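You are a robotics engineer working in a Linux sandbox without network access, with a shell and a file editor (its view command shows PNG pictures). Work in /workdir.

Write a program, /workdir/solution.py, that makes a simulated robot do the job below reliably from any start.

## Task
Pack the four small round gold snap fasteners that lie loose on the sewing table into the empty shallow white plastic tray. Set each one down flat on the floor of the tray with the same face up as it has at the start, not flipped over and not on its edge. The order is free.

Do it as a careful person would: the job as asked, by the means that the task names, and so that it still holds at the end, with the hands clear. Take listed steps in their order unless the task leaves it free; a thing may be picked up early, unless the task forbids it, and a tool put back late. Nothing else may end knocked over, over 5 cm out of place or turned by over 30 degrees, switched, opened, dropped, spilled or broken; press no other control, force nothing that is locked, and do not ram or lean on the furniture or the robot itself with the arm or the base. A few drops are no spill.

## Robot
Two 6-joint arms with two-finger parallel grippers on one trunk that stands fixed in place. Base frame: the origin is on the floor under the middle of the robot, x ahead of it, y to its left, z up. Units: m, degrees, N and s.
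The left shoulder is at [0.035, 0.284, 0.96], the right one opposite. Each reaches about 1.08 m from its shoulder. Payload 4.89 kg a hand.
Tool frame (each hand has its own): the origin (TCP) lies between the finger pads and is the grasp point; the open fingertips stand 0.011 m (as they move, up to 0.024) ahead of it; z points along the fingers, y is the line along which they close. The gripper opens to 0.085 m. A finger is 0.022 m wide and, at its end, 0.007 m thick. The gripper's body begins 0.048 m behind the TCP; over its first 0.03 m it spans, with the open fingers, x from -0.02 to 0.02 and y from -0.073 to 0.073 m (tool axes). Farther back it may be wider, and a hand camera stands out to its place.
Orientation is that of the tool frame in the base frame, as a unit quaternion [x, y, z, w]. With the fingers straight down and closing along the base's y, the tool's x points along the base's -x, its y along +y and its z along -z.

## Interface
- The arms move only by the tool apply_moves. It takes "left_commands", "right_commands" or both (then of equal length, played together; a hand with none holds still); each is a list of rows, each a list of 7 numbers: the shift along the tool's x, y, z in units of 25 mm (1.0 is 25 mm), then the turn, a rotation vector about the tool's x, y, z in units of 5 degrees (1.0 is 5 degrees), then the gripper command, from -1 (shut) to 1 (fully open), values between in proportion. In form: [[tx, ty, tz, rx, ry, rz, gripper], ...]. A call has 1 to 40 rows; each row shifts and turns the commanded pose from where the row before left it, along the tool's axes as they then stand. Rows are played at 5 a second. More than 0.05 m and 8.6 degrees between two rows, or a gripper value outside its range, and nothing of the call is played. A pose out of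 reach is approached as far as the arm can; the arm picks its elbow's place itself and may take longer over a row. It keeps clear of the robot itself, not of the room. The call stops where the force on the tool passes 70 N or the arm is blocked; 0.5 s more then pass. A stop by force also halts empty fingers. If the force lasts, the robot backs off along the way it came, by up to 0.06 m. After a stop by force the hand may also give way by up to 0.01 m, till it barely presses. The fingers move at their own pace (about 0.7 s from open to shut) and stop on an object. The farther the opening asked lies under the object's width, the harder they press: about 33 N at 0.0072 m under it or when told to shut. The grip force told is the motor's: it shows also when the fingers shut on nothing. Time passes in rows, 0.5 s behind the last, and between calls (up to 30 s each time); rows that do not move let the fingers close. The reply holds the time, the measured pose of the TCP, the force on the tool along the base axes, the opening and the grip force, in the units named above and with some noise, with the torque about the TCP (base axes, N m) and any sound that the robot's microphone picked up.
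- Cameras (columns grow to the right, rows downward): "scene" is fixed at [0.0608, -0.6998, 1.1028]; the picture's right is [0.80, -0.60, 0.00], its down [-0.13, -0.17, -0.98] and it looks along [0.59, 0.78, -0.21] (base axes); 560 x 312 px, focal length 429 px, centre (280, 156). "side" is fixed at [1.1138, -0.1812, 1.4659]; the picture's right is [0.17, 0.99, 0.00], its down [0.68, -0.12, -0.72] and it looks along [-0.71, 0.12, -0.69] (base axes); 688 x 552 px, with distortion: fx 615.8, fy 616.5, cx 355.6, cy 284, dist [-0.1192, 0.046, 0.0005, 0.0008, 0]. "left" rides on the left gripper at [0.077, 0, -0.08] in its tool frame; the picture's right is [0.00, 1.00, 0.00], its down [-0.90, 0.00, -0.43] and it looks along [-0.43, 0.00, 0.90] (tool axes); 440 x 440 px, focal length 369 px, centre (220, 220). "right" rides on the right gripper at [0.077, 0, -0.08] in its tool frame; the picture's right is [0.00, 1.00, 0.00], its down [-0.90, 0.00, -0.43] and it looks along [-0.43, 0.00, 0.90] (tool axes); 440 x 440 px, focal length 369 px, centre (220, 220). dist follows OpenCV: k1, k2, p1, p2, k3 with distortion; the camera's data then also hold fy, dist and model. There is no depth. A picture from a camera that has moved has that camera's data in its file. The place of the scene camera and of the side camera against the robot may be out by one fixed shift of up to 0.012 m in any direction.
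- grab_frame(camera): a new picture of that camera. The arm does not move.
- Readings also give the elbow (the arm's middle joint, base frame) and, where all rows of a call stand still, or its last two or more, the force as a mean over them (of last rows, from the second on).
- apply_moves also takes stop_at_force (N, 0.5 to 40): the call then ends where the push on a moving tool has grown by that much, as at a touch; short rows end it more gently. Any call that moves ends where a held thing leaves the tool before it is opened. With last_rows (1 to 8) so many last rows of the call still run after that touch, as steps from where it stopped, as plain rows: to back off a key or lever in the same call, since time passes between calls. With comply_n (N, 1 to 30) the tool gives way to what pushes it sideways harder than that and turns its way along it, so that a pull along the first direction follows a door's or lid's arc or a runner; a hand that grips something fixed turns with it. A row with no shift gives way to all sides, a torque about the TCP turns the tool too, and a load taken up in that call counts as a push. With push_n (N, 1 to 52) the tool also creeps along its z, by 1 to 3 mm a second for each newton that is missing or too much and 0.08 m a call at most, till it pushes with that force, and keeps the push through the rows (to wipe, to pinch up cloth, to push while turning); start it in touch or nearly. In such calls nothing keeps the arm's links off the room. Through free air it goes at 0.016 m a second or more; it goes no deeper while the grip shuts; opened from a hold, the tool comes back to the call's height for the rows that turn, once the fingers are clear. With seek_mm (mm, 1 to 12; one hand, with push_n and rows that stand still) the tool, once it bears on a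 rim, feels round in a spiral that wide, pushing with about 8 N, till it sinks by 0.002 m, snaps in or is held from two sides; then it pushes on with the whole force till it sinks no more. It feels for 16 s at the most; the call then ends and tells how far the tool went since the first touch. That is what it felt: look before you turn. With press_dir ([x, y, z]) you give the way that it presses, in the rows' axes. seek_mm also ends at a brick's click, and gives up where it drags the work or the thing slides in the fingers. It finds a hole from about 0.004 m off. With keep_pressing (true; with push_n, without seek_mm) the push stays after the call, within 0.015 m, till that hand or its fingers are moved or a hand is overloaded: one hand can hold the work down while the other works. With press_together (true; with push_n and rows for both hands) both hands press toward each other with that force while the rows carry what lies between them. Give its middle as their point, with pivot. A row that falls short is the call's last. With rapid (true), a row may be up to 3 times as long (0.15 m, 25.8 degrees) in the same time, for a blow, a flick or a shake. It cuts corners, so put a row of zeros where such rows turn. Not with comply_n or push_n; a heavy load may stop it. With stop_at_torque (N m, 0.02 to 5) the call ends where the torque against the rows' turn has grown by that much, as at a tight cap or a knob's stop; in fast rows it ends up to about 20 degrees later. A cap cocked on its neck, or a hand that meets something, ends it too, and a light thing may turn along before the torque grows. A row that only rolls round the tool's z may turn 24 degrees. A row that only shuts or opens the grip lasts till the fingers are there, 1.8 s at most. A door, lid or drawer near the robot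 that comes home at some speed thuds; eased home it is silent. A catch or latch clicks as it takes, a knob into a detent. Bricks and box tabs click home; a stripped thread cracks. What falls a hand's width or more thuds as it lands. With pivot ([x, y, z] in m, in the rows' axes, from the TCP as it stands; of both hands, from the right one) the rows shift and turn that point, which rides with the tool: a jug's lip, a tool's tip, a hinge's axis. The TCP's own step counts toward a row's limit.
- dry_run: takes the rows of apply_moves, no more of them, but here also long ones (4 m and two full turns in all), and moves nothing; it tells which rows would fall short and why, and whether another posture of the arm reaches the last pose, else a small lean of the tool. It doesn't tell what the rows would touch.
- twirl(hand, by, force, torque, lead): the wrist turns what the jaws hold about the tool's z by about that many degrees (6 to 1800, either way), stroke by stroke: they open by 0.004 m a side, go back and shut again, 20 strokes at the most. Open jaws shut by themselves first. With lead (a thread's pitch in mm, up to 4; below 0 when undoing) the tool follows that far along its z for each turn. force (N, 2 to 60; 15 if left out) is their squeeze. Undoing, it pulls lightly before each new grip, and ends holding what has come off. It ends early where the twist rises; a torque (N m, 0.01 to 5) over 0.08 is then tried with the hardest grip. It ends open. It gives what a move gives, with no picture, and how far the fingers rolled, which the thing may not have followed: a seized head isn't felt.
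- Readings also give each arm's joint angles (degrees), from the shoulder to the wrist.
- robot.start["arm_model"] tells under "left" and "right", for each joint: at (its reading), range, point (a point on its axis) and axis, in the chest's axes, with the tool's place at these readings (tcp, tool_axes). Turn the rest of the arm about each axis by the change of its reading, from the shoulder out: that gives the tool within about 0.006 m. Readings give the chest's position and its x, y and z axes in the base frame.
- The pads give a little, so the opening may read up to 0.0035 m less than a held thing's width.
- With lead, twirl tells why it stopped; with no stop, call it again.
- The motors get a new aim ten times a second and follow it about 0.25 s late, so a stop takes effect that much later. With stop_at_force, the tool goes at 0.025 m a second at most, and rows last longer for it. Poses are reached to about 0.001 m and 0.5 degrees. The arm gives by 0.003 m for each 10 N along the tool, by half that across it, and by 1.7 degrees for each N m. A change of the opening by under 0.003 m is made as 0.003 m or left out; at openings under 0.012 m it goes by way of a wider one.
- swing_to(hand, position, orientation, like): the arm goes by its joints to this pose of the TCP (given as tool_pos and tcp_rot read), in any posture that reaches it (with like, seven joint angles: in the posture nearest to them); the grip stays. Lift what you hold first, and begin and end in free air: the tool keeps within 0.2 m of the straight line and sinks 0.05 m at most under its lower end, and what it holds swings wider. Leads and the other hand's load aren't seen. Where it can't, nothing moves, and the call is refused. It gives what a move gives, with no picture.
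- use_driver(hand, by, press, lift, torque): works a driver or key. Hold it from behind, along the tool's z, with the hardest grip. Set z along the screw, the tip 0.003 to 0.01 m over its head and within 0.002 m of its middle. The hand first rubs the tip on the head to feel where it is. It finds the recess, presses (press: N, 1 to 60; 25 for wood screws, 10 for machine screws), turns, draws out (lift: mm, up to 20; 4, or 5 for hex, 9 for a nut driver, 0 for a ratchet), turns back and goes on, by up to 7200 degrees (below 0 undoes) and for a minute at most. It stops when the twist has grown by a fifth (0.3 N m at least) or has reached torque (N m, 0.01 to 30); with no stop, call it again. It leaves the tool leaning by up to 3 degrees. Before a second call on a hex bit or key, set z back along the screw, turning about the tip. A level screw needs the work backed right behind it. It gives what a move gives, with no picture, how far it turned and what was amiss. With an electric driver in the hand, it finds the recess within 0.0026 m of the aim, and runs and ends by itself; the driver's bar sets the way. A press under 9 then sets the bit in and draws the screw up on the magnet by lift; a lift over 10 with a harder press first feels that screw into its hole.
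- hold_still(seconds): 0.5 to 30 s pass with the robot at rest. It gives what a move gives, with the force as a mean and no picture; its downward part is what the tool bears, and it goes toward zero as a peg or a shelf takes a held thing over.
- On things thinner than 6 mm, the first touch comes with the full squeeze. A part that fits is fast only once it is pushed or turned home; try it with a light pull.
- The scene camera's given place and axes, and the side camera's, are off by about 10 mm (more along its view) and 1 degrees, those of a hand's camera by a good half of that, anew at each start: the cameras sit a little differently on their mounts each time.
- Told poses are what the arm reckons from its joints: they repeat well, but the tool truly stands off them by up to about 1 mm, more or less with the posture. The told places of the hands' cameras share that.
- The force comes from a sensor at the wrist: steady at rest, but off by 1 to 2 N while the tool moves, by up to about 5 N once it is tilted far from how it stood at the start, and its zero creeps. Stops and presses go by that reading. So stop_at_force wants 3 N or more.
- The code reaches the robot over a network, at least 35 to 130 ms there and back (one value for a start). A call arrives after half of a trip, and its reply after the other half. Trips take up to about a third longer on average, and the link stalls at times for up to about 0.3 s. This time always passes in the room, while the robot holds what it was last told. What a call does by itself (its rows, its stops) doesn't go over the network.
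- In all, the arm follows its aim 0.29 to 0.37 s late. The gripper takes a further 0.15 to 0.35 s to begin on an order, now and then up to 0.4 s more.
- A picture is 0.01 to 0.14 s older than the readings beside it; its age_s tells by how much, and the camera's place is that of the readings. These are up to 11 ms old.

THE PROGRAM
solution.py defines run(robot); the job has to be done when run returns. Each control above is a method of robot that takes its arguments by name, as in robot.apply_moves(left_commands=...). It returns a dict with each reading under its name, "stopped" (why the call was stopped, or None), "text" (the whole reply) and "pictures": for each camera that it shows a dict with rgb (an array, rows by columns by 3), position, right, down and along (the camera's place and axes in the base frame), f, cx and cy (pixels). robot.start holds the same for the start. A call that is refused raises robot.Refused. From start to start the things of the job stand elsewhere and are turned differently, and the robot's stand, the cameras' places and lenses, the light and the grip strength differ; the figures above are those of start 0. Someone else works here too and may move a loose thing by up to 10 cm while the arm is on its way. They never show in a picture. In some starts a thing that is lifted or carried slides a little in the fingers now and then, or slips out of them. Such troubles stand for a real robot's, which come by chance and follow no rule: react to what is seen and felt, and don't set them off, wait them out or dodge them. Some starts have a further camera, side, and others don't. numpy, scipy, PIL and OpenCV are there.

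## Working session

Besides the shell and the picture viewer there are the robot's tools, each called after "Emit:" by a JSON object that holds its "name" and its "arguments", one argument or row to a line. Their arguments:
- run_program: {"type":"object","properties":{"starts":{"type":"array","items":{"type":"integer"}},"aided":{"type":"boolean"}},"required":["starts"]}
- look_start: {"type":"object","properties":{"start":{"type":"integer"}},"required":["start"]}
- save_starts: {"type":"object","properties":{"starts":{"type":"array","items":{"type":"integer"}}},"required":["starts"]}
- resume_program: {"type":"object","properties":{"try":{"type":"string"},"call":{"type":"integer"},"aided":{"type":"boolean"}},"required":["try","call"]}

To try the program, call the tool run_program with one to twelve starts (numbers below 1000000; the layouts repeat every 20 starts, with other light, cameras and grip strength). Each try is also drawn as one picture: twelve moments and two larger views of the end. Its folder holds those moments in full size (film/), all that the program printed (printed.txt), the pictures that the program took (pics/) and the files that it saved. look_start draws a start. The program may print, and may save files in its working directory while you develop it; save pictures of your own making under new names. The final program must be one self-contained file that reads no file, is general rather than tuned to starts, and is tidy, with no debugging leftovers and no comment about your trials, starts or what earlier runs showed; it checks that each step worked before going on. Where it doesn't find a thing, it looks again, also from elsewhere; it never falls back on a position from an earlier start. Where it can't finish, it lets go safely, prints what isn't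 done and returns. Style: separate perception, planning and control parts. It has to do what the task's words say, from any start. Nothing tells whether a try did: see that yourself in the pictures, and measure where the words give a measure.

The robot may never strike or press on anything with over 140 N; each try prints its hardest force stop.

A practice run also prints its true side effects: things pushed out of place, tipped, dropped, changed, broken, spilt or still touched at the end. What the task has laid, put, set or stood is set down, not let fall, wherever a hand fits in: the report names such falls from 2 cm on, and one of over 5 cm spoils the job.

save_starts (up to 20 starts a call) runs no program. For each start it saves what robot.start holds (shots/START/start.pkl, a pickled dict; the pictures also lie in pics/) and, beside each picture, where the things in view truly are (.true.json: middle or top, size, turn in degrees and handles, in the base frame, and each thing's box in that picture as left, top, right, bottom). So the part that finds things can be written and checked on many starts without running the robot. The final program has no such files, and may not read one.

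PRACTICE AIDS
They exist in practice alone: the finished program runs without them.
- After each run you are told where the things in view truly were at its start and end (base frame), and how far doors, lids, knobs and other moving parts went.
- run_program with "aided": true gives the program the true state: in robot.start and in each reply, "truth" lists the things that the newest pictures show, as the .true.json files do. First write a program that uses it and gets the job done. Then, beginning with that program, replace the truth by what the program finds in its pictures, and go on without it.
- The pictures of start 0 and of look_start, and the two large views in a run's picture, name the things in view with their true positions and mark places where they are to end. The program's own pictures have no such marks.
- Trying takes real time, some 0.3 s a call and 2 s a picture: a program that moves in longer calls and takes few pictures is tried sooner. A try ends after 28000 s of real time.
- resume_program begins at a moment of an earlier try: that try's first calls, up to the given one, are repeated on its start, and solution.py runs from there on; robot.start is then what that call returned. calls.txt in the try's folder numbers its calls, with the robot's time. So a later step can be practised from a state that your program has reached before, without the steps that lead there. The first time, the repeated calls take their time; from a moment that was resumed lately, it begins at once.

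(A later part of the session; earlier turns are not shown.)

```bash
cd /workdir && cp dev/core.py solution.py; grep -n "EXP\|Setback" runs/019_start2/log.txt; n=$(grep -n "didn't come down" runs/019_start2/log.txt | head -1 | cut -d: -f1); sed -n "$((n-22)),$((n+2))p" runs/019_start2/log.txt | cut -c1-260
```

```text
69:EXP rim (117,2 z2 t0) (-149,403 z-798 t0) (-424,87 z2 t0) (-196,113 z2 t0)
70:Setback: a snap slipped out of the fingers
78:Setback: a snap isn't where it was
113:EXP deep (169,266 z2 t0) (-150,405 z-798 t0) (-427,91 z2 t0) (-199,115 z2 t0)
114:Setback: a snap slipped out of the fingers
126:Setback: the fingers didn't come down beside the snap
161:EXP relay (169,266 z2 t0) (-150,405 z-798 t0) (26,123 z2 t0) (-199,115 z2 t0)
237:EXP stack (167,266 z2 t0) (-153,404 z-798 t0) (27,19 z11 t0) (26,17 z6 t0)
238:Setback: a snap slipped out of the fingers
251:Setback: the fingers didn't come down beside the snap
264:Setback: the fingers didn't come down beside the snap
277:Setback: the fingers didn't come down beside the snap
290:Setback: the fingers didn't come down beside the snap
594:Setback: the right hand didn't get to its aim
628:Setback: the right hand didn't get to its aim
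634:EXP end (170,265 z2 t0) (-149,405 z-798 t0) (-27,19 z6 t0) (26,16 z6 t0)
63 134.6 right 4 [0.7347, -0.1359, 0.9532] gap 0.0299 0.1 F [0.6, 0.7, -1.3]  
64 look right ['look_at', 'search', 'check_hold'] s(0.781,-0.135,0.802 t0) s(0.903,0.191,0.002 t0) s(0.575,0.452,0.802 t0) s(0.611,0.225,0.802 t0) p(0.509,0.021,0.817 t0)
    find_snaps -> [S(0.7808,-0.1356 c1.07)]
65 138.1 right 13 [0.7345, -0.1359, 0.9533] gap 0.0299 0.0 F [1.1, 0.6, 0.0]  
66 look right ['look_at', 'search', 'check_hold'] s(0.781,-0.135,0.802 t0) s(0.903,0.191,0.002 t0) s(0.575,0.452,0.802 t0) s(0.611,0.225,0.802 t0) p(0.509,0.021,0.817 t0)
    find_snaps -> [S(0.7812,-0.1354 c1.09)]
67 144.0 right 25 [0.7346, -0.1358, 0.9537] gap 0.0299 0.1 F [0.2, -0.1, -0.3]  
68 look right ['look_at', 'search', 'check_hold'] s(0.781,-0.135,0.802 t0) s(0.903,0.191,0.002 t0) s(0.575,0.452,0.802 t0) s(0.611,0.225,0.802 t0) p(0.509,0.021,0.817 t0)
    find_snaps -> [S(0.7806,-0.1355 c1.04)]
EXP deep (169,266 z2 t0) (-150,405 z-798 t0) (-427,91 z2 t0) (-199,115 z2 t0)
Setback: a snap slipped out of the fingers
69 147.4 right 13 [0.7348, -0.1357, 0.9539] gap 0.0299 0.0 F [0.9, 0.3, -0.5]  
70 look right ['sight', 'examine', 'advance'] s(0.781,-0.135,0.802 t0) s(0.903,0.191,0.002 t0) s(0.575,0.452,0.802 t0) s(0.611,0.225,0.802 t0) p(0.509,0.021,0.817 t0)
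    find_snaps -> [S(0.7809,-0.1355 c1.06)]
    plan_grasp -> Spot(0.7809,-0.1355 yaw 3.0 lean 0 gap 0.030 room 0.2054)
71 149.3 right 5 [0.7761, -0.136, 0.8709] gap 0.0299 0.0 F [1.2, 0.4, 0.6]  
72 look right ['sight', 'examine', 'advance'] s(0.781,-0.135,0.802 t0) s(0.903,0.191,0.002 t0) s(0.575,0.452,0.802 t0) s(0.611,0.225,0.802 t0) p(0.509,0.021,0.817 t0)
    find_snaps -> [S(0.7809,-0.1357 c1.07)]
    find_attitude -> Att(stud up 0.7814,-0.1357 stud 0 misfit 0.057 relief 0.192)
    plan_grasp -> Spot(0.7814,-0.1357 yaw 3.0 lean 0 gap 0.030 room 0.2060)
73 150.7 right 2 [0.7817, -0.1361, 0.8711] gap 0.0299 0.0 F [1.3, 0.4, -0.1]  
74 152.9 right 8 [0.7818, -0.1359, 0.8446] gap 0.0299 0.3 F [1.2, 0.5, 1.8] stopped in row 8 (right hand): the force on the tool changed by as muc 
Setback: the fingers didn't come down beside the snap
75 155.1 right 7 [0.7816, -0.136, 0.9531] gap 0.0299 0.1 F [1.1, 0.5, -0.2]  
76 159.7 right 19 [0.5006, -0.5202, 1.1232] gap 0.0299 0.1 F [0.5, 0.8, -1.3]  
```

```bash
cd /workdir && n=$(grep -n "EXP rim" runs/019_start2/log.txt | head -1 | cut -d: -f1); sed -n "$((n-22)),$((n))p" runs/019_start2/log.txt | cut -c1-260; tail -1 runs/019_start2/log.txt
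```

```text
    plan_grasp -> Spot(0.6476,-0.2219 yaw 2.5 lean 0 gap 0.030 room 0.1452)
23 48.8 right 13 [0.6476, -0.2222, 0.9017] gap 0.0302 0.1 F [0.3, 0.7, -0.2]  
24 51.0 right 7 [0.6481, -0.2217, 0.8689] gap 0.0302 0.0 F [-0.4, 0.3, 0.1]  
25 58.1 right 40 [0.6481, -0.222, 0.8234] gap 0.0302 0.1 F [0.5, -0.7, 1.3] stopped in row 33 (right hand): the force on the tool changed by as mu 
26 59.3 right 2 [0.6481, -0.222, 0.8245] gap 0.0302 0.0 F [0.1, 0.2, 0.0]  
27 61.8 right 6 [0.6481, -0.222, 0.8245] gap 0.014 37.1 F [0.0, 0.2, 0.2]  
28 64.0 right 7 [0.6482, -0.2219, 0.8696] gap 0.014 37.6 F [0.6, -0.1, 0.2]  
29 67.8 right 15 [0.4566, -0.0381, 0.8698] gap 0.014 37.6 F [1.0, 0.2, -0.6]  
30 69.0 right 2 [0.4569, -0.0381, 0.865] gap 0.014 37.7 F [1.1, 0.3, 0.5]  
31 71.0 right 9 [0.4565, -0.0381, 0.8597] gap 0.014 38.0 F [-0.2, 0.5, 0.7] stopped in row 7 (right hand): the force on the tool changed by as muc 
32 73.2 right 6 [0.4564, -0.0381, 0.8597] gap 0.0238 0.0 F [0.1, 0.4, 0.5]  ['heard: thud, thud, thud']
33 75.0 right 5 [0.457, -0.0374, 0.8833] gap 0.0238 0.0 F [0.8, 1.1, -0.6]  
34 77.5 right 6 [0.457, -0.0374, 0.8832] gap 0.0 30.1 F [0.9, 0.9, -0.8]  
35 79.1 right 4 [0.4566, -0.0377, 0.9531] gap 0.0299 0.1 F [0.9, 0.1, -0.4]  
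36 look right ['look_at', 'search', 'check_hold'] s(0.514,-0.092,0.802 t0) s(0.903,0.191,0.002 t0) s(0.575,0.452,0.802 t0) s(0.611,0.225,0.802 t0) p(0.509,0.021,0.817 t0)
    find_snaps -> [S(0.5141,-0.0923 c1.16)]
37 82.6 right 13 [0.4564, -0.0378, 0.9533] gap 0.0299 0.0 F [0.6, 0.0, 0.0]  
38 look right ['look_at', 'search', 'check_hold'] s(0.514,-0.092,0.802 t0) s(0.903,0.191,0.002 t0) s(0.575,0.452,0.802 t0) s(0.611,0.225,0.802 t0) p(0.509,0.021,0.817 t0)
    find_snaps -> [S(0.5146,-0.0926 c1.11)]
39 88.5 right 25 [0.4565, -0.0378, 0.9535] gap 0.0299 0.1 F [1.0, 0.8, -0.7]  
40 look right ['look_at', 'search', 'check_hold'] s(0.514,-0.092,0.802 t0) s(0.903,0.191,0.002 t0) s(0.575,0.452,0.802 t0) s(0.611,0.225,0.802 t0) p(0.509,0.021,0.817 t0)
    find_snaps -> [S(0.5136,-0.0923 c1.27)]
EXP rim (117,2 z2 t0) (-149,403 z-798 t0) (-424,87 z2 t0) (-196,113 z2 t0)
table 0.7994 [-0.0859  0.4481] mounts [(array([ 0.5393, -2.3872,  6.9685]), array([0.1281, 0.712 , 0.3946])), (array([ 2.8686,  0.404 , 10.3206]), array([-0.2606, -0.3127, -0.1587]))]
```

View /workdir/runs/019_start2/film.png

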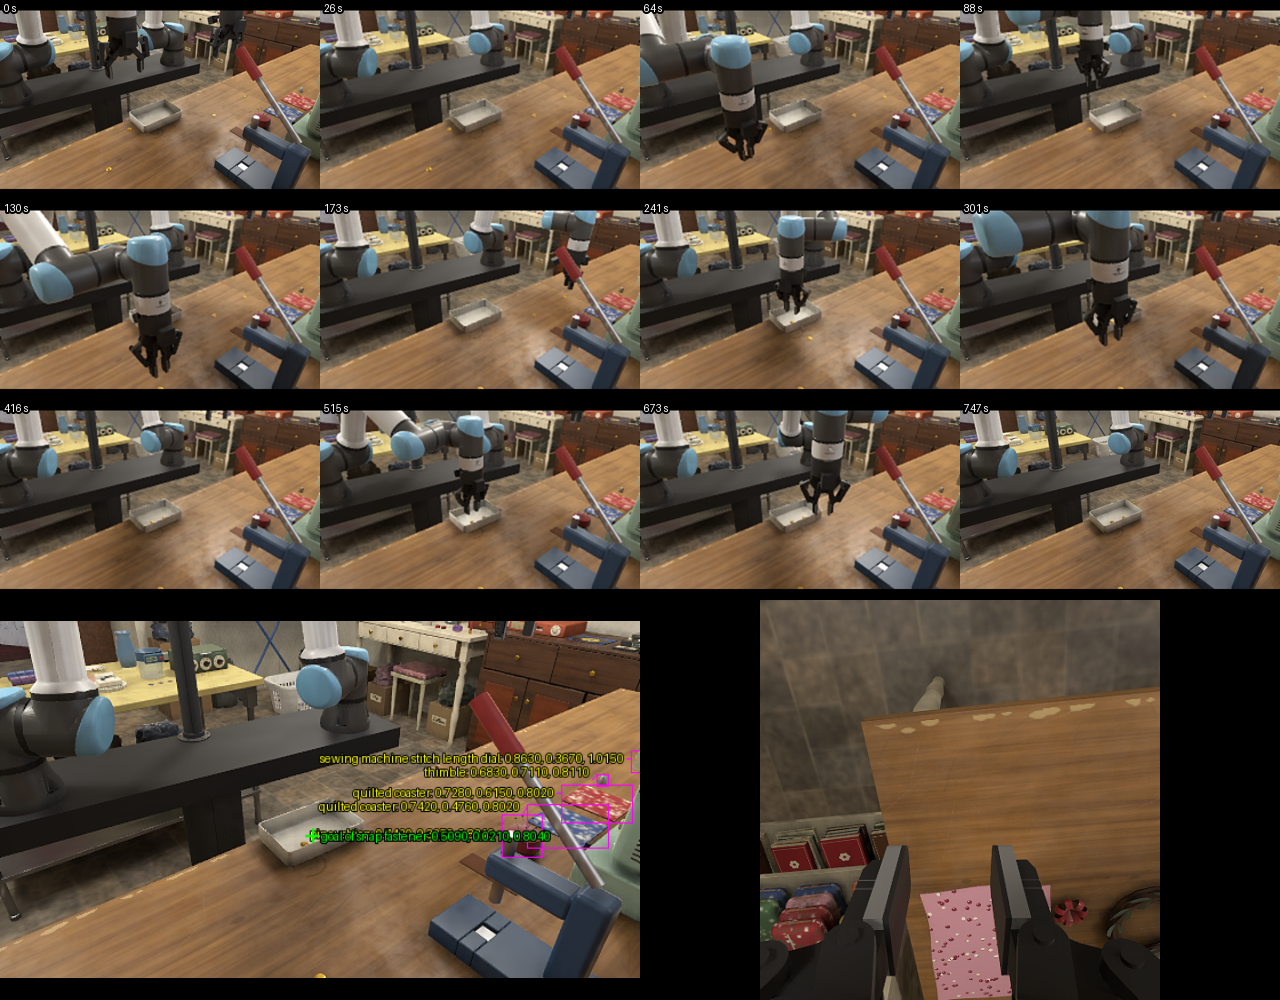

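```bash
cd /workdir && grep -B2 "didn't come down" runs/019_start2/log.txt | cut -c1-220; grep -B3 -A3 "didn't get to" runs/019_start2/log.txt | cut -c1-260; grep -n "^74\b" -A12 runs/019_start2/calls.txt | cut -c1-400 | head -20
```

```text
73 150.7 right 2 [0.7817, -0.1361, 0.8711] gap 0.0299 0.0 F [1.3, 0.4, -0.1]  
74 152.9 right 8 [0.7818, -0.1359, 0.8446] gap 0.0299 0.3 F [1.2, 0.5, 1.8] stopped in row 8 (right hand): the force on the tool changed by as muc 
Setback: the fingers didn't come down beside the snap
--
151 304.4 right 2 [0.7848, -0.1365, 0.8708] gap 0.0299 0.1 F [0.4, 0.4, 0.3]  
152 306.8 right 8 [0.7847, -0.1365, 0.8435] gap 0.0299 0.5 F [0.6, 0.8, 1.7] stopped in row 8 (right hand): the force on the tool changed by as muc 
Setback: the fingers didn't come down beside the snap
--
158 313.5 right 2 [0.7816, -0.1355, 0.8702] gap 0.0299 0.1 F [1.1, 1.1, -0.2]  
159 315.8 right 8 [0.7816, -0.1355, 0.8443] gap 0.0299 0.1 F [0.9, 0.4, 1.1] stopped in row 8 (right hand): the force on the tool changed by as muc 
Setback: the fingers didn't come down beside the snap
--
165 322.6 right 2 [0.7818, -0.1361, 0.8715] gap 0.0299 0.1 F [-0.4, 0.9, 0.0]  
166 324.9 right 8 [0.7819, -0.136, 0.8431] gap 0.0299 0.5 F [1.0, 0.7, 0.8] stopped in row 8 (right hand): the force on the tool changed by as muc 
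Setback: the fingers didn't come down beside the snap
--
172 331.6 right 2 [0.7826, -0.1357, 0.8706] gap 0.0299 0.2 F [0.7, 0.4, -0.3]  
173 333.9 right 8 [0.783, -0.1357, 0.8447] gap 0.0299 0.2 F [1.3, 1.0, 1.1] stopped in row 8 (right hand): the force on the tool changed by as muc 
Setback: the fingers didn't come down beside the snap
356 look right ['look_at', 'search', 'look_everywhere'] s(0.781,-0.135,0.802 t0) s(0.903,0.191,0.002 t0) s(0.525,0.048,0.806 t0) s(0.525,-0.005,0.806 t0)
    find_snaps -> []
357 687.2 right 8 [0.7322, -0.5532, 0.954] gap 0.0302 0.0 F [0.8, 2.0, 0.3]  
Setback: the right hand didn't get to its aim
358 690.4 right 12 [0.5002, -0.5182, 1.1236] gap 0.0302 0.1 F [0.8, 1.8, -0.8]  
359 692.1 left 2 [0.4991, 0.5198, 1.125] gap 0.0853 0.0 F [-0.1, -0.5, -0.2]  
360 694.1 right 2 [0.5003, -0.5182, 1.1236] gap 0.0853 0.0 F [0.7, 2.1, -0.7]  
--
376 look right ['look_at', 'search', 'look_everywhere'] s(0.781,-0.135,0.802 t0) s(0.903,0.191,0.002 t0) s(0.525,0.048,0.806 t0) s(0.525,-0.005,0.806 t0) p(0.509,0.021,0.817 t0)
    find_snaps -> [S(0.5245,0.0438 c0.95), S(0.5251,-0.0074 c0.90)]
377 731.6 right 37 [0.5062, 0.1177, 0.9531] gap 0.0302 0.0 F [0.7, 0.8, -0.2]  
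Setback: the right hand didn't get to its aim
378 737.3 right 25 [0.4961, -0.5203, 1.1234] gap 0.0302 0.0 F [1.1, 2.2, 0.1]  
Not done: 2 of the snaps aren't packed.
379 742.3 right 21 [0.5106, 0.0205, 0.9938] gap 0.0302 0.1 F [0.8, 1.7, -0.4]  
74:74 152.9 s apply_moves
75-75 155.1 s apply_moves
76-76 159.7 s apply_moves
77-77 162.1 s apply_moves
78-78 162.2 s grab_frame
79-79 163.8 s apply_moves
80-80 163.9 s grab_frame
81-81 167.3 s apply_moves
82-82 167.4 s grab_frame
83-83 173.2 s apply_moves
84-84 173.3 s grab_frame
85-85 176.9 s apply_moves
86-86 179.3 s apply_moves
```

```bash
cd /workdir && for s in 0 9; do echo == $s; grep -n "EXP\|Setback" runs/019_start$s/log.txt; done; n=$(grep -n "EXP deep" runs/019_start9/log.txt | head -1 | cut -d: -f1); sed -n "$((n)),$((n+130))p" runs/019_start9/log.txt | cut -c1-200
```

```text
== 0
63:EXP rim 
64:Setback: a snap slipped out of the fingers
90:EXP deep 
91:Setback: a snap slipped out of the fingers
116:EXP relay 
195:EXP stack 
196:Setback: a snap slipped out of the fingers
233:Setback: the snap isn't where it was left
393:Setback: the snap isn't where it was left
477:EXP end (-29,-18 z6 t0) (-28,19 z6 t0) (26,19 z6 t0) (26,-18 z6 t0)
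== 9
63:EXP rim (51,-183 z2 t0) (1,-54 z37 t0) (-257,-37 z2 t0) (-207,202 z2 t0)
64:Setback: a snap slipped out of the fingers
89:EXP deep (184,38 z2 t0) (1,-54 z37 t0) (-257,-37 z2 t0) (-207,202 z2 t0)
90:Setback: a snap slipped out of the fingers
119:Setback: the snap isn't where it was left
148:Setback: the left hand didn't get to its aim
185:Setback: the snap isn't where it was left
478:EXP end (-28,16 z6 t0) (27,-26 z6 t0) (26,18 z6 t0) (-25,-12 z6 t0)
EXP deep (184,38 z2 t0) (1,-54 z37 t0) (-257,-37 z2 t0) (-207,202 z2 t0)
Setback: a snap slipped out of the fingers
54 108.7 right 8 [0.6554, 0.0407, 0.9937] gap 0.0301 0.0 F [0.3, -1.3, 0.0]  
55 look right ['look_at_tray', 'work', 'run'] s(0.819,-0.081,0.802 t0) s(0.634,0.006,0.837 t0) s(0.488,0.220,0.802 t0) s(0.707,0.328,0.802 t0) p(0.670,0.047,0.817 t0)
    find_tray -> Tray(0.6693,0.0465 -52.4 seen 0.87 sup 0.96 weak 0.89)
    find_snaps -> [S(0.6339,0.0058 c1.10 RIM)]
56 111.2 right 8 [0.7752, -0.0808, 0.9539] gap 0.0301 0.1 F [0.0, -0.7, 0.5]  
57 look right ['sight', 'examine', 'advance'] s(0.819,-0.081,0.802 t0) s(0.634,0.006,0.837 t0) s(0.488,0.220,0.802 t0) s(0.707,0.328,0.802 t0) p(0.670,0.047,0.817 t0)
    find_snaps -> [S(0.8181,-0.0804 c1.05)]
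    plan_grasp -> Spot(0.8181,-0.0804 yaw 0.1 lean 0 gap 0.030 room 0.0703)
58 112.9 right 5 [0.8132, -0.0804, 0.8713] gap 0.0301 0.1 F [-0.4, -0.8, 0.1]  
59 look right ['sight', 'examine', 'advance'] s(0.819,-0.081,0.802 t0) s(0.634,0.006,0.837 t0) s(0.488,0.220,0.802 t0) s(0.707,0.328,0.802 t0) p(0.670,0.047,0.817 t0)
    find_snaps -> [S(0.8191,-0.0808 c1.04)]
    find_attitude -> Att(stud up 0.8196,-0.0807 stud 0 misfit 0.062 relief 0.286)
    plan_grasp -> Spot(0.8196,-0.0807 yaw 0.1 lean 0 gap 0.030 room 0.0714)
60 114.1 right 2 [0.8202, -0.0809, 0.8716] gap 0.0301 0.1 F [-0.3, -0.6, -0.1]  
61 116.4 right 8 [0.82, -0.081, 0.8363] gap 0.0301 0.0 F [-0.4, -0.1, 0.4]  
62 119.0 right 14 [0.8197, -0.0802, 0.8252] gap 0.0301 0.3 F [-0.9, 0.6, 1.3] stopped in row 11 (right hand): the force on the tool changed by as mu 
63 120.1 right 2 [0.8199, -0.0804, 0.8265] gap 0.0301 0.0 F [-0.3, 0.3, 0.4]  
64 122.6 right 6 [0.8199, -0.0805, 0.8265] gap 0.014 43.6 F [-0.4, 0.0, 0.1]  
65 124.6 right 7 [0.8193, -0.0806, 0.8719] gap 0.014 43.8 F [-0.1, -0.6, 0.1]  
    plan_relay -> Spot(0.5520,0.0000 yaw 0.0 lean 0 gap 0.030 room inf)
66 128.5 right 16 [0.5515, 0.0002, 0.8698] gap 0.014 43.9 F [0.1, -0.2, -0.4]  
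67 130.8 right 8 [0.552, 0.0001, 0.832] gap 0.014 43.6 F [-0.2, -0.4, 0.4]  
68 132.6 right 11 [0.5518, 0.0001, 0.8269] gap 0.014 44.1 F [0.4, -0.4, 1.3] stopped in row 6 (right hand): the force on the tool changed by as muc 
69 134.6 right 6 [0.5518, 0.0001, 0.8269] gap 0.0234 0.1 F [0.6, -0.3, 0.7]  
70 136.5 right 6 [0.552, -0.0001, 0.8722] gap 0.0234 0.2 F [0.3, -0.4, 0.1]  
71 137.9 right 2 [0.552, -0.0001, 0.8721] gap 0.0297 0.0 F [0.2, -0.7, 0.2]  
72 look right ['find_again', 'set_down', 'lay'] s(0.546,0.000,0.802 t0) s(0.634,0.006,0.837 t0) s(0.488,0.220,0.802 t0) s(0.707,0.328,0.802 t0) p(0.670,0.047,0.817 t0)
    find_snaps -> [S(0.6314,0.0058 c1.02 RIM), S(0.5469,0.0002 c1.08)]
Setback: the snap isn't where it was left
73 139.9 right 6 [0.5517, 0.0001, 0.9539] gap 0.0297 0.0 F [0.5, -0.7, -0.4]  
74 144.8 right 21 [0.4981, -0.5198, 1.1239] gap 0.0297 0.1 F [-0.1, 0.0, -0.3]  
75 148.0 left 13 [0.7145, 0.3206, 0.9545] gap 0.0297 0.0 F [-0.3, 0.2, -0.4]  
76 look left ['sight', 'examine', 'advance'] s(0.546,0.000,0.802 t0) s(0.634,0.006,0.837 t0) s(0.488,0.220,0.802 t0) s(0.707,0.328,0.802 t0) p(0.670,0.047,0.817 t0)
    find_snaps -> [S(0.7115,0.3207 c1.11)]
    plan_grasp -> Spot(0.7115,0.3207 yaw 0.1 lean 0 gap 0.030 room 0.1419)
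77 149.6 left 4 [0.7121, 0.3211, 0.8726] gap 0.0297 0.0 F [0.1, -0.1, -0.5]  
78 look left ['sight', 'examine', 'advance'] s(0.546,0.000,0.802 t0) s(0.634,0.006,0.837 t0) s(0.488,0.220,0.802 t0) s(0.707,0.328,0.802 t0) p(0.670,0.047,0.817 t0)
    find_snaps -> [S(0.7104,0.3202 c1.07)]
    find_attitude -> Att(stud up 0.7107,0.3203 stud 0 misfit 0.067 relief 0.378)
79 153.0 left 13 [0.7107, 0.3205, 0.8723] gap 0.0297 0.0 F [-0.4, -0.1, 0.0]  
80 look left ['sight', 'examine', 'advance'] s(0.546,0.000,0.802 t0) s(0.634,0.006,0.837 t0) s(0.488,0.220,0.802 t0) s(0.707,0.328,0.802 t0) p(0.670,0.047,0.817 t0)
    find_snaps -> [S(0.7019,0.3223 c1.09)]
81 158.8 left 25 [0.7025, 0.3229, 0.8726] gap 0.0297 0.0 F [-0.2, -0.7, -0.3]  
82 look left ['sight', 'examine', 'advance'] s(0.546,0.000,0.802 t0) s(0.634,0.006,0.837 t0) s(0.488,0.220,0.802 t0) s(0.707,0.328,0.802 t0) p(0.670,0.047,0.817 t0)
    find_snaps -> [S(0.7156,0.3267 c1.10)]
    find_attitude -> Att(stud up 0.7095,0.3231 stud 0 misfit 0.074 relief 0.473)
    find_attitude -> Att(stud up 0.7077,0.3287 stud 0 misfit 0.110 relief 0.480)
    plan_grasp -> Spot(0.7077,0.3287 yaw 0.1 lean 0 gap 0.030 room 0.1487)
83 162.3 left 13 [0.7083, 0.3288, 0.8727] gap 0.0297 0.0 F [0.0, -0.5, 0.0]  
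84 164.6 left 8 [0.7083, 0.329, 0.8343] gap 0.0297 0.0 F [0.1, -0.3, 0.0]  
85 167.3 left 14 [0.7084, 0.3289, 0.8231] gap 0.0297 0.1 F [-0.6, -0.2, 0.7] stopped in row 11 (left hand): the force on the tool changed by as muc 
86 168.4 left 2 [0.7084, 0.329, 0.8243] gap 0.0297 0.2 F [-0.4, -0.3, -0.1]  
87 170.9 left 6 [0.7084, 0.329, 0.8243] gap 0.014 43.2 F [-0.5, -0.2, -0.5]  
88 173.2 left 8 [0.708, 0.329, 0.8698] gap 0.014 44.1 F [-0.4, -0.7, -0.7]  
    plan_grasp -> Spot(0.6314,0.0058 yaw -52.5 lean 0 gap 0.030 room -0.0039)
89 177.7 left 19 [0.6313, 0.0056, 0.8699] gap 0.014 42.9 F [-0.3, -0.4, -0.9]  
90 181.4 left 15 [0.6323, 0.0051, 0.8626] gap 0.014 44.1 F [-8.7, 6.1, 54.8]  
Setback: the left hand didn't get to its aim
91 182.4 left 2 [0.6326, 0.005, 0.8626] gap 0.014 44.0 F [-5.1, 4.2, 40.9]  
92 184.1 left 5 [0.5903, -0.0395, 0.8426] gap 0.014 44.2 F [0.4, -0.6, -0.3]  
93 185.4 left 3 [0.5902, -0.0396, 0.8321] gap 0.014 43.7 F [-0.5, -0.2, 0.3]  
94 187.1 left 11 [0.5902, -0.0397, 0.8286] gap 0.014 43.6 F [-0.3, -0.2, 1.0] stopped in row 6 (left hand): the force on the tool changed by as much 
95 189.3 left 6 [0.5902, -0.0397, 0.8286] gap 0.0234 0.1 F [0.0, -0.2, 0.2]  
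96 191.2 left 6 [0.59, -0.0393, 0.9141] gap 0.0234 0.0 F [-0.7, -0.4, -0.5]  
97 194.3 left 12 [0.4887, 0.2213, 0.9536] gap 0.0297 0.0 F [0.0, -0.6, -0.5]  
98 look left ['sight', 'examine', 'advance'] s(0.546,0.000,0.802 t0) s(0.603,-0.026,0.802 t180) s(0.488,0.220,0.802 t0) s(0.589,-0.039,0.802 t0) p(0.680,0.052,0.817 t0)
    find_snaps -> [S(0.4887,0.2198 c1.19)]
    plan_grasp -> Spot(0.4887,0.2198 yaw 0.1 lean 0 gap 0.030 room 0.1264)
99 195.9 left 4 [0.4882, 0.2205, 0.8719] gap 0.0297 0.2 F [-0.5, -0.3, 0.2]  
100 look left ['sight', 'examine', 'advance'] s(0.546,0.000,0.802 t0) s(0.603,-0.026,0.802 t180) s(0.488,0.220,0.802 t0) s(0.589,-0.039,0.802 t0) p(0.680,0.052,0.817 t0)
    find_snaps -> [S(0.4887,0.2200 c1.21)]
    find_attitude -> Att(stud up 0.4890,0.2200 stud 0 misfit 0.134 relief 0.412)
    find_attitude -> Att(stud up 0.4890,0.2200 stud 0 misfit 0.135 relief 0.413)
    plan_grasp -> Spot(0.4890,0.2200 yaw 0.1 lean 0 gap 0.030 room 0.1263)
101 198.3 left 8 [0.4885, 0.2206, 0.8336] gap 0.0297 0.0 F [-0.1, -0.1, 0.0]  
102 200.8 left 14 [0.4886, 0.2205, 0.8232] gap 0.0297 0.1 F [-0.3, -0.5, 0.5] stopped in row 10 (left hand): the force on the tool changed by as muc 
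103 201.8 left 2 [0.4886, 0.2204, 0.8243] gap 0.0297 0.1 F [-0.3, 0.0, -0.5]  
104 204.1 left 6 [0.4886, 0.2204, 0.8244] gap 0.014 44.4 F [-0.1, 0.0, -0.1]  
105 206.2 left 7 [0.4883, 0.2204, 0.8695] gap 0.014 44.1 F [-0.4, -0.7, -0.7]  
    plan_place -> Spot(0.7000,0.0361 yaw 22.5 lean 0 gap 0.030 room 0.0135)
106 210.1 left 16 [0.6999, 0.0358, 0.8698] gap 0.014 44.0 F [-0.9, 0.3, 0.1]  
107 look left ['put_in_tray', 'put', 'advance'] s(0.546,0.000,0.802 t0) s(0.603,-0.026,0.802 t180) s(0.699,0.036,0.848 t0) s(0.589,-0.039,0.802 t0) p(0.680,0.052,0.817 t0)
    fit_tray -> Tray(0.6796,0.0487 -51.9 seen 0.33 sup 1.00 weak 1.00)
    find_snaps -> []
108 212.2 left 7 [0.6998, 0.0358, 0.8355] gap 0.014 43.9 F [0.2, -0.6, 0.1]  
109 214.5 left 11 [0.7001, 0.0356, 0.8282] gap 0.014 43.6 F [0.0, -0.5, 0.4] stopped in row 9 (left hand): the force on the tool changed by as much 
110 216.8 left 6 [0.7001, 0.0356, 0.8282] gap 0.0234 0.0 F [-0.2, -0.2, 0.1]  
111 218.6 left 6 [0.7, 0.0357, 0.8716] gap 0.0234 0.0 F [0.1, -0.4, -0.4]  
112 219.9 left 2 [0.6999, 0.0356, 0.8716] gap 0.0297 0.2 F [-0.2, -0.6, -0.8]  
113 look left ['find_again', 'set_down', 'put_in_tray'] s(0.546,0.000,0.802 t0) s(0.603,-0.026,0.802 t180) s(0.700,0.035,0.806 t0) s(0.589,-0.039,0.802 t0) p(0.681,0.052,0.817 t0)
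    find_snaps -> [S(0.6999,0.0355 c1.06)]
114 221.9 left 6 [0.6998, 0.036, 0.9538] gap 0.0297 0.0 F [-0.3, -0.2, -0.6]  
115 look left ['look_at', 'search', 'find_again'] s(0.546,0.000,0.802 t0) s(0.603,-0.026,0.802 t180) s(0.700,0.035,0.806 t0) s(0.589,-0.039,0.802 t0) p(0.681,0.052,0.817 t0)
    find_snaps -> [S(0.7000,0.0353 c1.00), S(0.6025,-0.0277 c1.08)]
Setback: the snap isn't where it was left
116 223.4 left 4 [0.6598, 0.0497, 0.9935] gap 0.0297 0.1 F [-0.3, -0.3, -0.4]  
117 look left ['look_at_tray', 'work', 'run'] s(0.546,0.000,0.802 t0) s(0.603,-0.026,0.802 t180) s(0.700,0.035,0.806 t0) s(0.589,-0.039,0.802 t0) p(0.681,0.052,0.817 t0)
    find_tray -> Tray(0.6791,0.0518 -51.6 seen 0.86 sup 1.00 weak 1.00)
    find_snaps -> [S(0.7009,0.0354 c1.00), S(0.6032,-0.0278 c1.18), S(0.5888,-0.0400 c1.19)]
118 225.5 left 6 [0.5464, 0.0013, 0.9541] gap 0.0297 0.1 F [-0.4, -0.2, -0.5]  
119 look left ['sight', 'examine', 'advance'] s(0.546,0.000,0.802 t0) s(0.603,-0.026,0.802 t180) s(0.700,0.035,0.806 t0) s(0.589,-0.039,0.802 t0) p(0.681,0.052,0.817 t0)
    find_snaps -> [S(0.6058,-0.0269 c1.23), S(0.5909,-0.0390 c1.24), S(0.5467,0.0004 c1.20)]
    plan_grasp -> Spot(0.5467,0.0004 yaw 0.9 lean 0 gap 0.030 room 0.0292)
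120 227.1 left 4 [0.5467, 0.0015, 0.8716] gap 0.0297 0.0 F [-0.5, -0.4, -0.1]  
121 look left ['sight', 'examine', 'advance'] s(0.546,0.000,0.802 t0) s(0.603,-0.026,0.802 t180) s(0.700,0.035,0.806 t0) s(0.589,-0.039,0.802 t0) p(0.681,0.052,0.817 t0)
    find_snaps -> [S(0.6084,-0.0228 c0.48), S(0.5466,0.0001 c1.19)]
    find_attitude -> Att(stud up 0.5469,0.0001 stud 0 misfit 0.118 relief 0.519)
    plan_grasp -> Spot(0.5469,0.0001 yaw 0.9 lean 0 gap 0.030 room 0.0289)
122 229.5 left 8 [0.5469, 0.0013, 0.8333] gap 0.0297 0.0 F [-0.5, 0.2, 0.0]  
123 232.2 left 14 [0.547, 0.0012, 0.823] gap 0.0297 0.3 F [-0.4, 0.1, 0.3] stopped in row 10 (left hand): the force on the tool changed by as muc 
124 233.3 left 2 [0.5468, 0.0015, 0.8241] gap 0.0297 0.1 F [-0.6, -0.3, -0.3]  
125 235.5 left 6 [0.5468, 0.0015, 0.8241] gap 0.0136 44.0 F [-0.4, 0.1, -0.1]  
126 237.8 left 8 [0.5467, 0.0014, 0.8699] gap 0.0136 44.0 F [-0.6, -0.1, -0.5]  
    plan_place -> Spot(0.6765,0.0841 yaw 22.5 lean 0 gap 0.030 room 0.0131)
127 240.5 left 10 [0.6759, 0.0841, 0.8701] gap 0.0136 44.0 F [-0.7, -0.4, 0.0]  
128 look left ['put_in_tray', 'put', 'advance'] s(0.675,0.084,0.849 t0) s(0.603,-0.026,0.802 t180) s(0.700,0.035,0.806 t0) s(0.589,-0.039,0.802 t0) p(0.681,0.052,0.817 t0)
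    fit_tray -> Tray(0.6778,0.0520 -52.1 seen 0.35 sup 1.00 weak 1.00)
    find_snaps -> [S(0.7004,0.0344 c1.09)]
129 242.7 left 7 [0.6761, 0.0841, 0.836] gap 0.0136 43.6 F [-0.1, -0.3, -0.2]  
130 244.9 left 11 [0.6758, 0.0841, 0.8282] gap 0.0136 43.5 F [-0.8, -0.2, 0.9] stopped in row 8 (left hand): the force on the tool changed by as much 
131 247.3 left 6 [0.6758, 0.0841, 0.8282] gap 0.0234 0.0 F [-0.7, -0.4, 0.1]  
132 249.2 left 6 [0.6759, 0.0842, 0.8722] gap 0.0234 0.1 F [-0.4, -0.6, -0.5]  
133 250.5 left 2 [0.6759, 0.0842, 0.8722] gap 0.0297 0.1 F [-0.3, -0.2, -0.2]  
134 look left ['find_again', 'set_down', 'put_in_tray'] s(0.675,0.084,0.806 t0) s(0.603,-0.026,0.802 t180) s(0.700,0.035,0.806 t0) s(0.589,-0.039,0.802 t0) p(0.681,0.052,0.817 t0)
    find_snaps -> [S(0.7004,0.0348 c1.09), S(0.6751,0.0842 c1.06)]
135 251.6 left 2 [0.6759, 0.0842, 0.8722] gap 0.0297 0.1 F [-0.3, -0.3, -0.3]  
136 look left ['sight', 'examine', 'advance'] s(0.675,0.084,0.806 t0) s(0.603,-0.026,0.802 t180) s(0.700,0.035,0.806 t0) s(0.589,-0.039,0.802 t0) p(0.681,0.052,0.817 t0)
    find_snaps -> [S(0.7004,0.0348 c1.09), S(0.6751,0.0843 c1.06)]
    find_attitude -> Att(stud up 0.6754,0.0844 stud 0 misfit 0.050 relief 0.434)
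```

```bash
cd /workdir && sed -n "50,135p" runs/019_start0/log.txt | cut -c1-190; ls runs/019_start2/pics | sed -n 20,40p; cat dev/show.py
```

```text
25 57.7 right 40 [0.5534, 0.161, 0.824] gap 0.03 0.0 F [0.0, 0.0, 1.4] stopped in row 25 (right hand): the force on the tool changed by as mu 
26 58.9 right 2 [0.5533, 0.1608, 0.825] gap 0.03 0.1 F [0.2, 0.0, 0.2]  
27 61.4 right 6 [0.5533, 0.1608, 0.825] gap 0.0139 32.6 F [0.0, 0.0, 0.2]  
28 63.5 right 7 [0.5536, 0.161, 0.8698] gap 0.0139 32.5 F [-0.3, 0.3, -0.1]  
29 69.4 right 26 [0.6895, -0.2911, 0.8695] gap 0.0139 32.9 F [0.3, 0.9, 0.2]  
30 70.6 right 2 [0.6893, -0.291, 0.8646] gap 0.0139 32.9 F [0.2, 0.3, 0.8]  
31 72.5 right 9 [0.6895, -0.2908, 0.8599] gap 0.0139 32.1 F [-0.2, 0.1, 1.1] stopped in row 7 (right hand): the force on the tool changed by as muc 
32 74.8 right 6 [0.6895, -0.2908, 0.8599] gap 0.0238 0.1 F [0.1, 0.0, 0.7]  
33 76.6 right 5 [0.6891, -0.2908, 0.884] gap 0.0241 0.1 F [0.6, 0.0, -0.2]  
34 79.1 right 6 [0.6892, -0.2908, 0.884] gap 0.0 26.9 F [0.5, -0.2, -0.2]  
35 82.0 right 11 [0.6894, -0.2911, 0.9538] gap 0.03 0.1 F [-0.3, 0.1, 0.1]  
36 look right ['look_at', 'search', 'check_hold'] 
    find_snaps -> [S(0.7162,-0.3189 c1.15), S(0.5941,-0.3444 c0.63)]
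EXP rim 
Setback: a snap slipped out of the fingers
37 86.0 right 16 [0.6792, 0.1103, 0.9542] gap 0.03 0.1 F [0.4, -0.4, 0.0]  
38 look right ['sight', 'examine', 'advance'] 
    find_snaps -> [S(0.6853,0.1088 c1.18)]
    plan_grasp -> Spot(0.6853,0.1088 yaw -2.3 lean 0 gap 0.030 room 0.1703)
39 87.7 right 4 [0.6856, 0.1083, 0.8713] gap 0.03 0.0 F [0.3, 0.2, 0.2]  
40 look right ['sight', 'examine', 'advance'] 
    find_snaps -> [S(0.6852,0.1084 c1.15)]
    find_attitude -> Att(stud up 0.6855,0.1084 stud 0 misfit 0.108 relief 0.628)
    find_attitude -> Att(stud up 0.6855,0.1084 stud 0 misfit 0.106 relief 0.628)
    plan_grasp -> Spot(0.6855,0.1084 yaw -2.3 lean 0 gap 0.030 room 0.1706)
41 89.0 right 2 [0.6856, 0.1084, 0.8716] gap 0.03 0.1 F [0.1, -0.2, 0.5]  
42 91.4 right 8 [0.6862, 0.1083, 0.8336] gap 0.03 0.1 F [0.3, 0.2, 0.4]  
43 94.0 right 14 [0.6862, 0.1086, 0.8239] gap 0.03 0.0 F [-0.1, -0.5, 2.0] stopped in row 10 (right hand): the force on the tool changed by as mu 
44 95.1 right 2 [0.6861, 0.1086, 0.8249] gap 0.03 0.0 F [0.1, -0.2, 0.2]  
45 97.7 right 6 [0.6861, 0.1086, 0.8249] gap 0.0149 33.2 F [-0.2, -0.5, 0.8]  
46 99.8 right 7 [0.686, 0.1086, 0.8701] gap 0.0149 32.6 F [0.3, 0.1, -0.1]  
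47 103.5 right 15 [0.8431, -0.0887, 0.8716] gap 0.0149 33.0 F [-0.1, 0.3, -0.8]  
48 105.9 right 8 [0.8433, -0.0885, 0.8334] gap 0.0149 32.9 F [-0.2, -0.1, 0.6]  
49 108.1 right 11 [0.8431, -0.0885, 0.8264] gap 0.0149 32.4 F [-0.1, -0.4, 1.3] stopped in row 8 (right hand): the force on the tool changed by as muc 
50 110.4 right 6 [0.8431, -0.0885, 0.8264] gap 0.0244 0.1 F [-0.3, -0.2, 0.9]  
51 113.1 right 10 [0.8429, -0.0884, 0.8834] gap 0.0244 0.0 F [0.0, -0.2, -0.6]  
52 115.5 right 6 [0.8429, -0.0884, 0.8834] gap 0.0 23.8 F [0.2, -0.2, -0.7]  
53 117.0 right 4 [0.7995, -0.0885, 0.9543] gap 0.03 0.0 F [0.3, 0.0, -0.3]  
54 look right ['look_at', 'search', 'check_hold'] 
    find_snaps -> [S(0.8471,-0.0880 c1.23)]
EXP deep 
Setback: a snap slipped out of the fingers
55 118.2 right 2 [0.8004, -0.0878, 0.9544] gap 0.03 0.0 F [0.2, 0.0, -0.2]  
56 look right ['sight', 'examine', 'advance'] 
    find_snaps -> [S(0.8475,-0.0880 c1.23)]
    plan_grasp -> Spot(0.8475,-0.0880 yaw -2.3 lean 0 gap 0.030 room 0.1360)
57 120.0 right 5 [0.8427, -0.088, 0.871] gap 0.03 0.0 F [-0.3, 0.2, 0.2]  
58 look right ['sight', 'examine', 'advance'] 
    find_snaps -> [S(0.8463,-0.0885 c1.16)]
    find_attitude -> Att(stud up 0.8467,-0.0886 stud 0 misfit 0.100 relief 0.584)
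    plan_grasp -> Spot(0.8467,-0.0886 yaw -2.3 lean 0 gap 0.030 room 0.1351)
59 121.3 right 2 [0.8469, -0.0888, 0.8712] gap 0.03 0.1 F [-0.3, 0.5, 0.2]  
60 123.6 right 8 [0.8471, -0.0885, 0.8353] gap 0.03 0.1 F [0.2, 0.1, 0.2]  
61 126.3 right 14 [0.8473, -0.0885, 0.8254] gap 0.03 0.1 F [0.0, 0.3, 0.8] stopped in row 11 (right hand): the force on the tool changed by as mu 
62 127.5 right 2 [0.8474, -0.0884, 0.8266] gap 0.03 0.0 F [0.2, 0.4, -0.2]  
63 129.8 right 6 [0.8474, -0.0884, 0.8267] gap 0.0149 32.9 F [0.1, 0.1, -0.1]  
64 131.9 right 7 [0.8469, -0.0882, 0.8712] gap 0.0149 32.5 F [0.2, 0.2, -0.7]  
    plan_relay -> Spot(0.5840,0.0000 yaw 0.0 lean 0 gap 0.030 room inf)
65 135.8 right 16 [0.5836, 0.0008, 0.8698] gap 0.0149 32.6 F [0.6, 0.1, 0.1]  
66 138.2 right 8 [0.5838, 0.0006, 0.832] gap 0.0149 33.3 F [0.1, 0.5, 0.3]  
67 139.9 right 11 [0.5838, 0.0006, 0.8272] gap 0.0149 32.7 F [0.2, -0.1, 0.9] stopped in row 6 (right hand): the force on the tool changed by as muc 
68 142.3 right 6 [0.5838, 0.0006, 0.8272] gap 0.0244 0.1 F [0.4, -0.3, 0.5]  
69 144.2 right 6 [0.5833, 0.0007, 0.8717] gap 0.0244 0.0 F [0.2, -0.1, -0.5]  
70 145.5 right 2 [0.5838, 0.0004, 0.8717] gap 0.0304 0.0 F [0.1, 0.1, -0.2]  
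71 look right ['find_again', 'set_down', 'lay'] 
    find_snaps -> [S(0.5778,0.0006 c1.03), S(0.5703,-0.0609 c1.12)]
EXP relay 
72 147.1 right 4 [0.5838, 0.0002, 0.914] gap 0.0304 0.1 F [0.2, 0.2, -0.2]  
73 149.9 right 10 [0.6343, -0.2118, 0.9939] gap 0.0304 0.0 F [0.4, 0.1, -0.3]  
74 look right ['look_at_tray', 'work', 'run'] 
    find_tray -> Tray(0.6503,-0.2109 -48.8 seen 0.91 sup 1.00 weak 1.00)
    find_snaps -> [S(0.7172,-0.3199 c1.14), S(0.5917,-0.3446 c1.11), S(0.5704,-0.0660 c0.31)]
75 152.6 right 9 [0.5773, -0.0001, 0.9535] gap 0.0304 0.1 F [0.1, 0.0, 0.2]  
76 look right ['sight', 'examine', 'advance'] 
    find_snaps -> [S(0.5779,0.0007 c1.00), S(0.5706,-0.0607 c1.10)]
    plan_grasp -> Spot(0.5779,0.0007 yaw 3.7 lean 0 gap 0.030 room 0.0304)
77 154.2 right 4 [0.5775, 0.0, 0.8718] gap 0.0304 0.0 F [0.4, 0.0, 0.6]  
78 look right ['sight', 'examine', 'advance'] 
    find_snaps -> [S(0.5777,0.0004 c1.01), S(0.5702,-0.0610 c1.09)]
    find_attitude -> Att(stud up 0.5780,0.0004 stud 0 misfit 0.111 relief 0.769)
    find_attitude -> Att(stud up 0.5780,0.0005 stud 0 misfit 0.112 relief 0.769)
    plan_grasp -> Spot(0.5780,0.0005 yaw 3.7 lean 0 gap 0.030 room 0.0304)
79 156.7 right 8 [0.5779, 0.0, 0.8336] gap 0.0304 0.0 F [0.4, -0.2, 0.3]  
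80 159.4 right 14 [0.5777, 0.0002, 0.8238] gap 0.0304 0.0 F [0.8, -0.2, 1.3] stopped in row 10 (right hand): the force on the tool changed by as mu 
81 160.5 right 2 [0.5776, 0.0002, 0.8249] gap 0.0304 0.0 F [0.2, -0.1, 0.2]  
82 163.0 right 6 [0.5776, 0.0002, 0.825] gap 0.0149 32.4 F [0.2, -0.2, 0.4]  
016_right.png
021_right.json
021_right.png
023_right.json
023_right.png
026_right.json
026_right.png
029_right.json
029_right.png
048_right.json
048_right.png
051_right.json
051_right.png
054_right.json
054_right.png
056_right.json
056_right.png
059_right.json
059_right.png
063_right.json
063_right.png
import sys,pickle,cv2,numpy as np
L=pickle.load(open(sys.argv[1]+'/looks.pkl','rb'))
lo,hi=int(sys.argv[2]),int(sys.argv[3]); cols=int(sys.argv[4]) if len(sys.argv)>4 else 4
ims=[]
for l in L:
    if lo<=l['n']<=hi:
        im=(l['pic']['rgb'] if l['pic']['rgb'].ndim==3 else cv2.imdecode(l['pic']['rgb'],1))[...,::-1].copy(); cv2.putText(im,'%d %s %s'%(l['n'],l['side'][0],'/'.join(s[:9] for s in l['stack'][1:3])),(5,18),0,0.5,(0,255,0),1); ims.append(im)
while len(ims)%cols: ims.append(np.zeros_like(ims[0]))
cv2.imwrite('/workdir/pics/a.png',np.vstack([np.hstack(ims[k:k+cols]) for k in range(0,len(ims),cols)]))
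```

```bash
cd /workdir && python3 dev/show.py runs/019_start2 64 72 3
```

```text
(no output)
```

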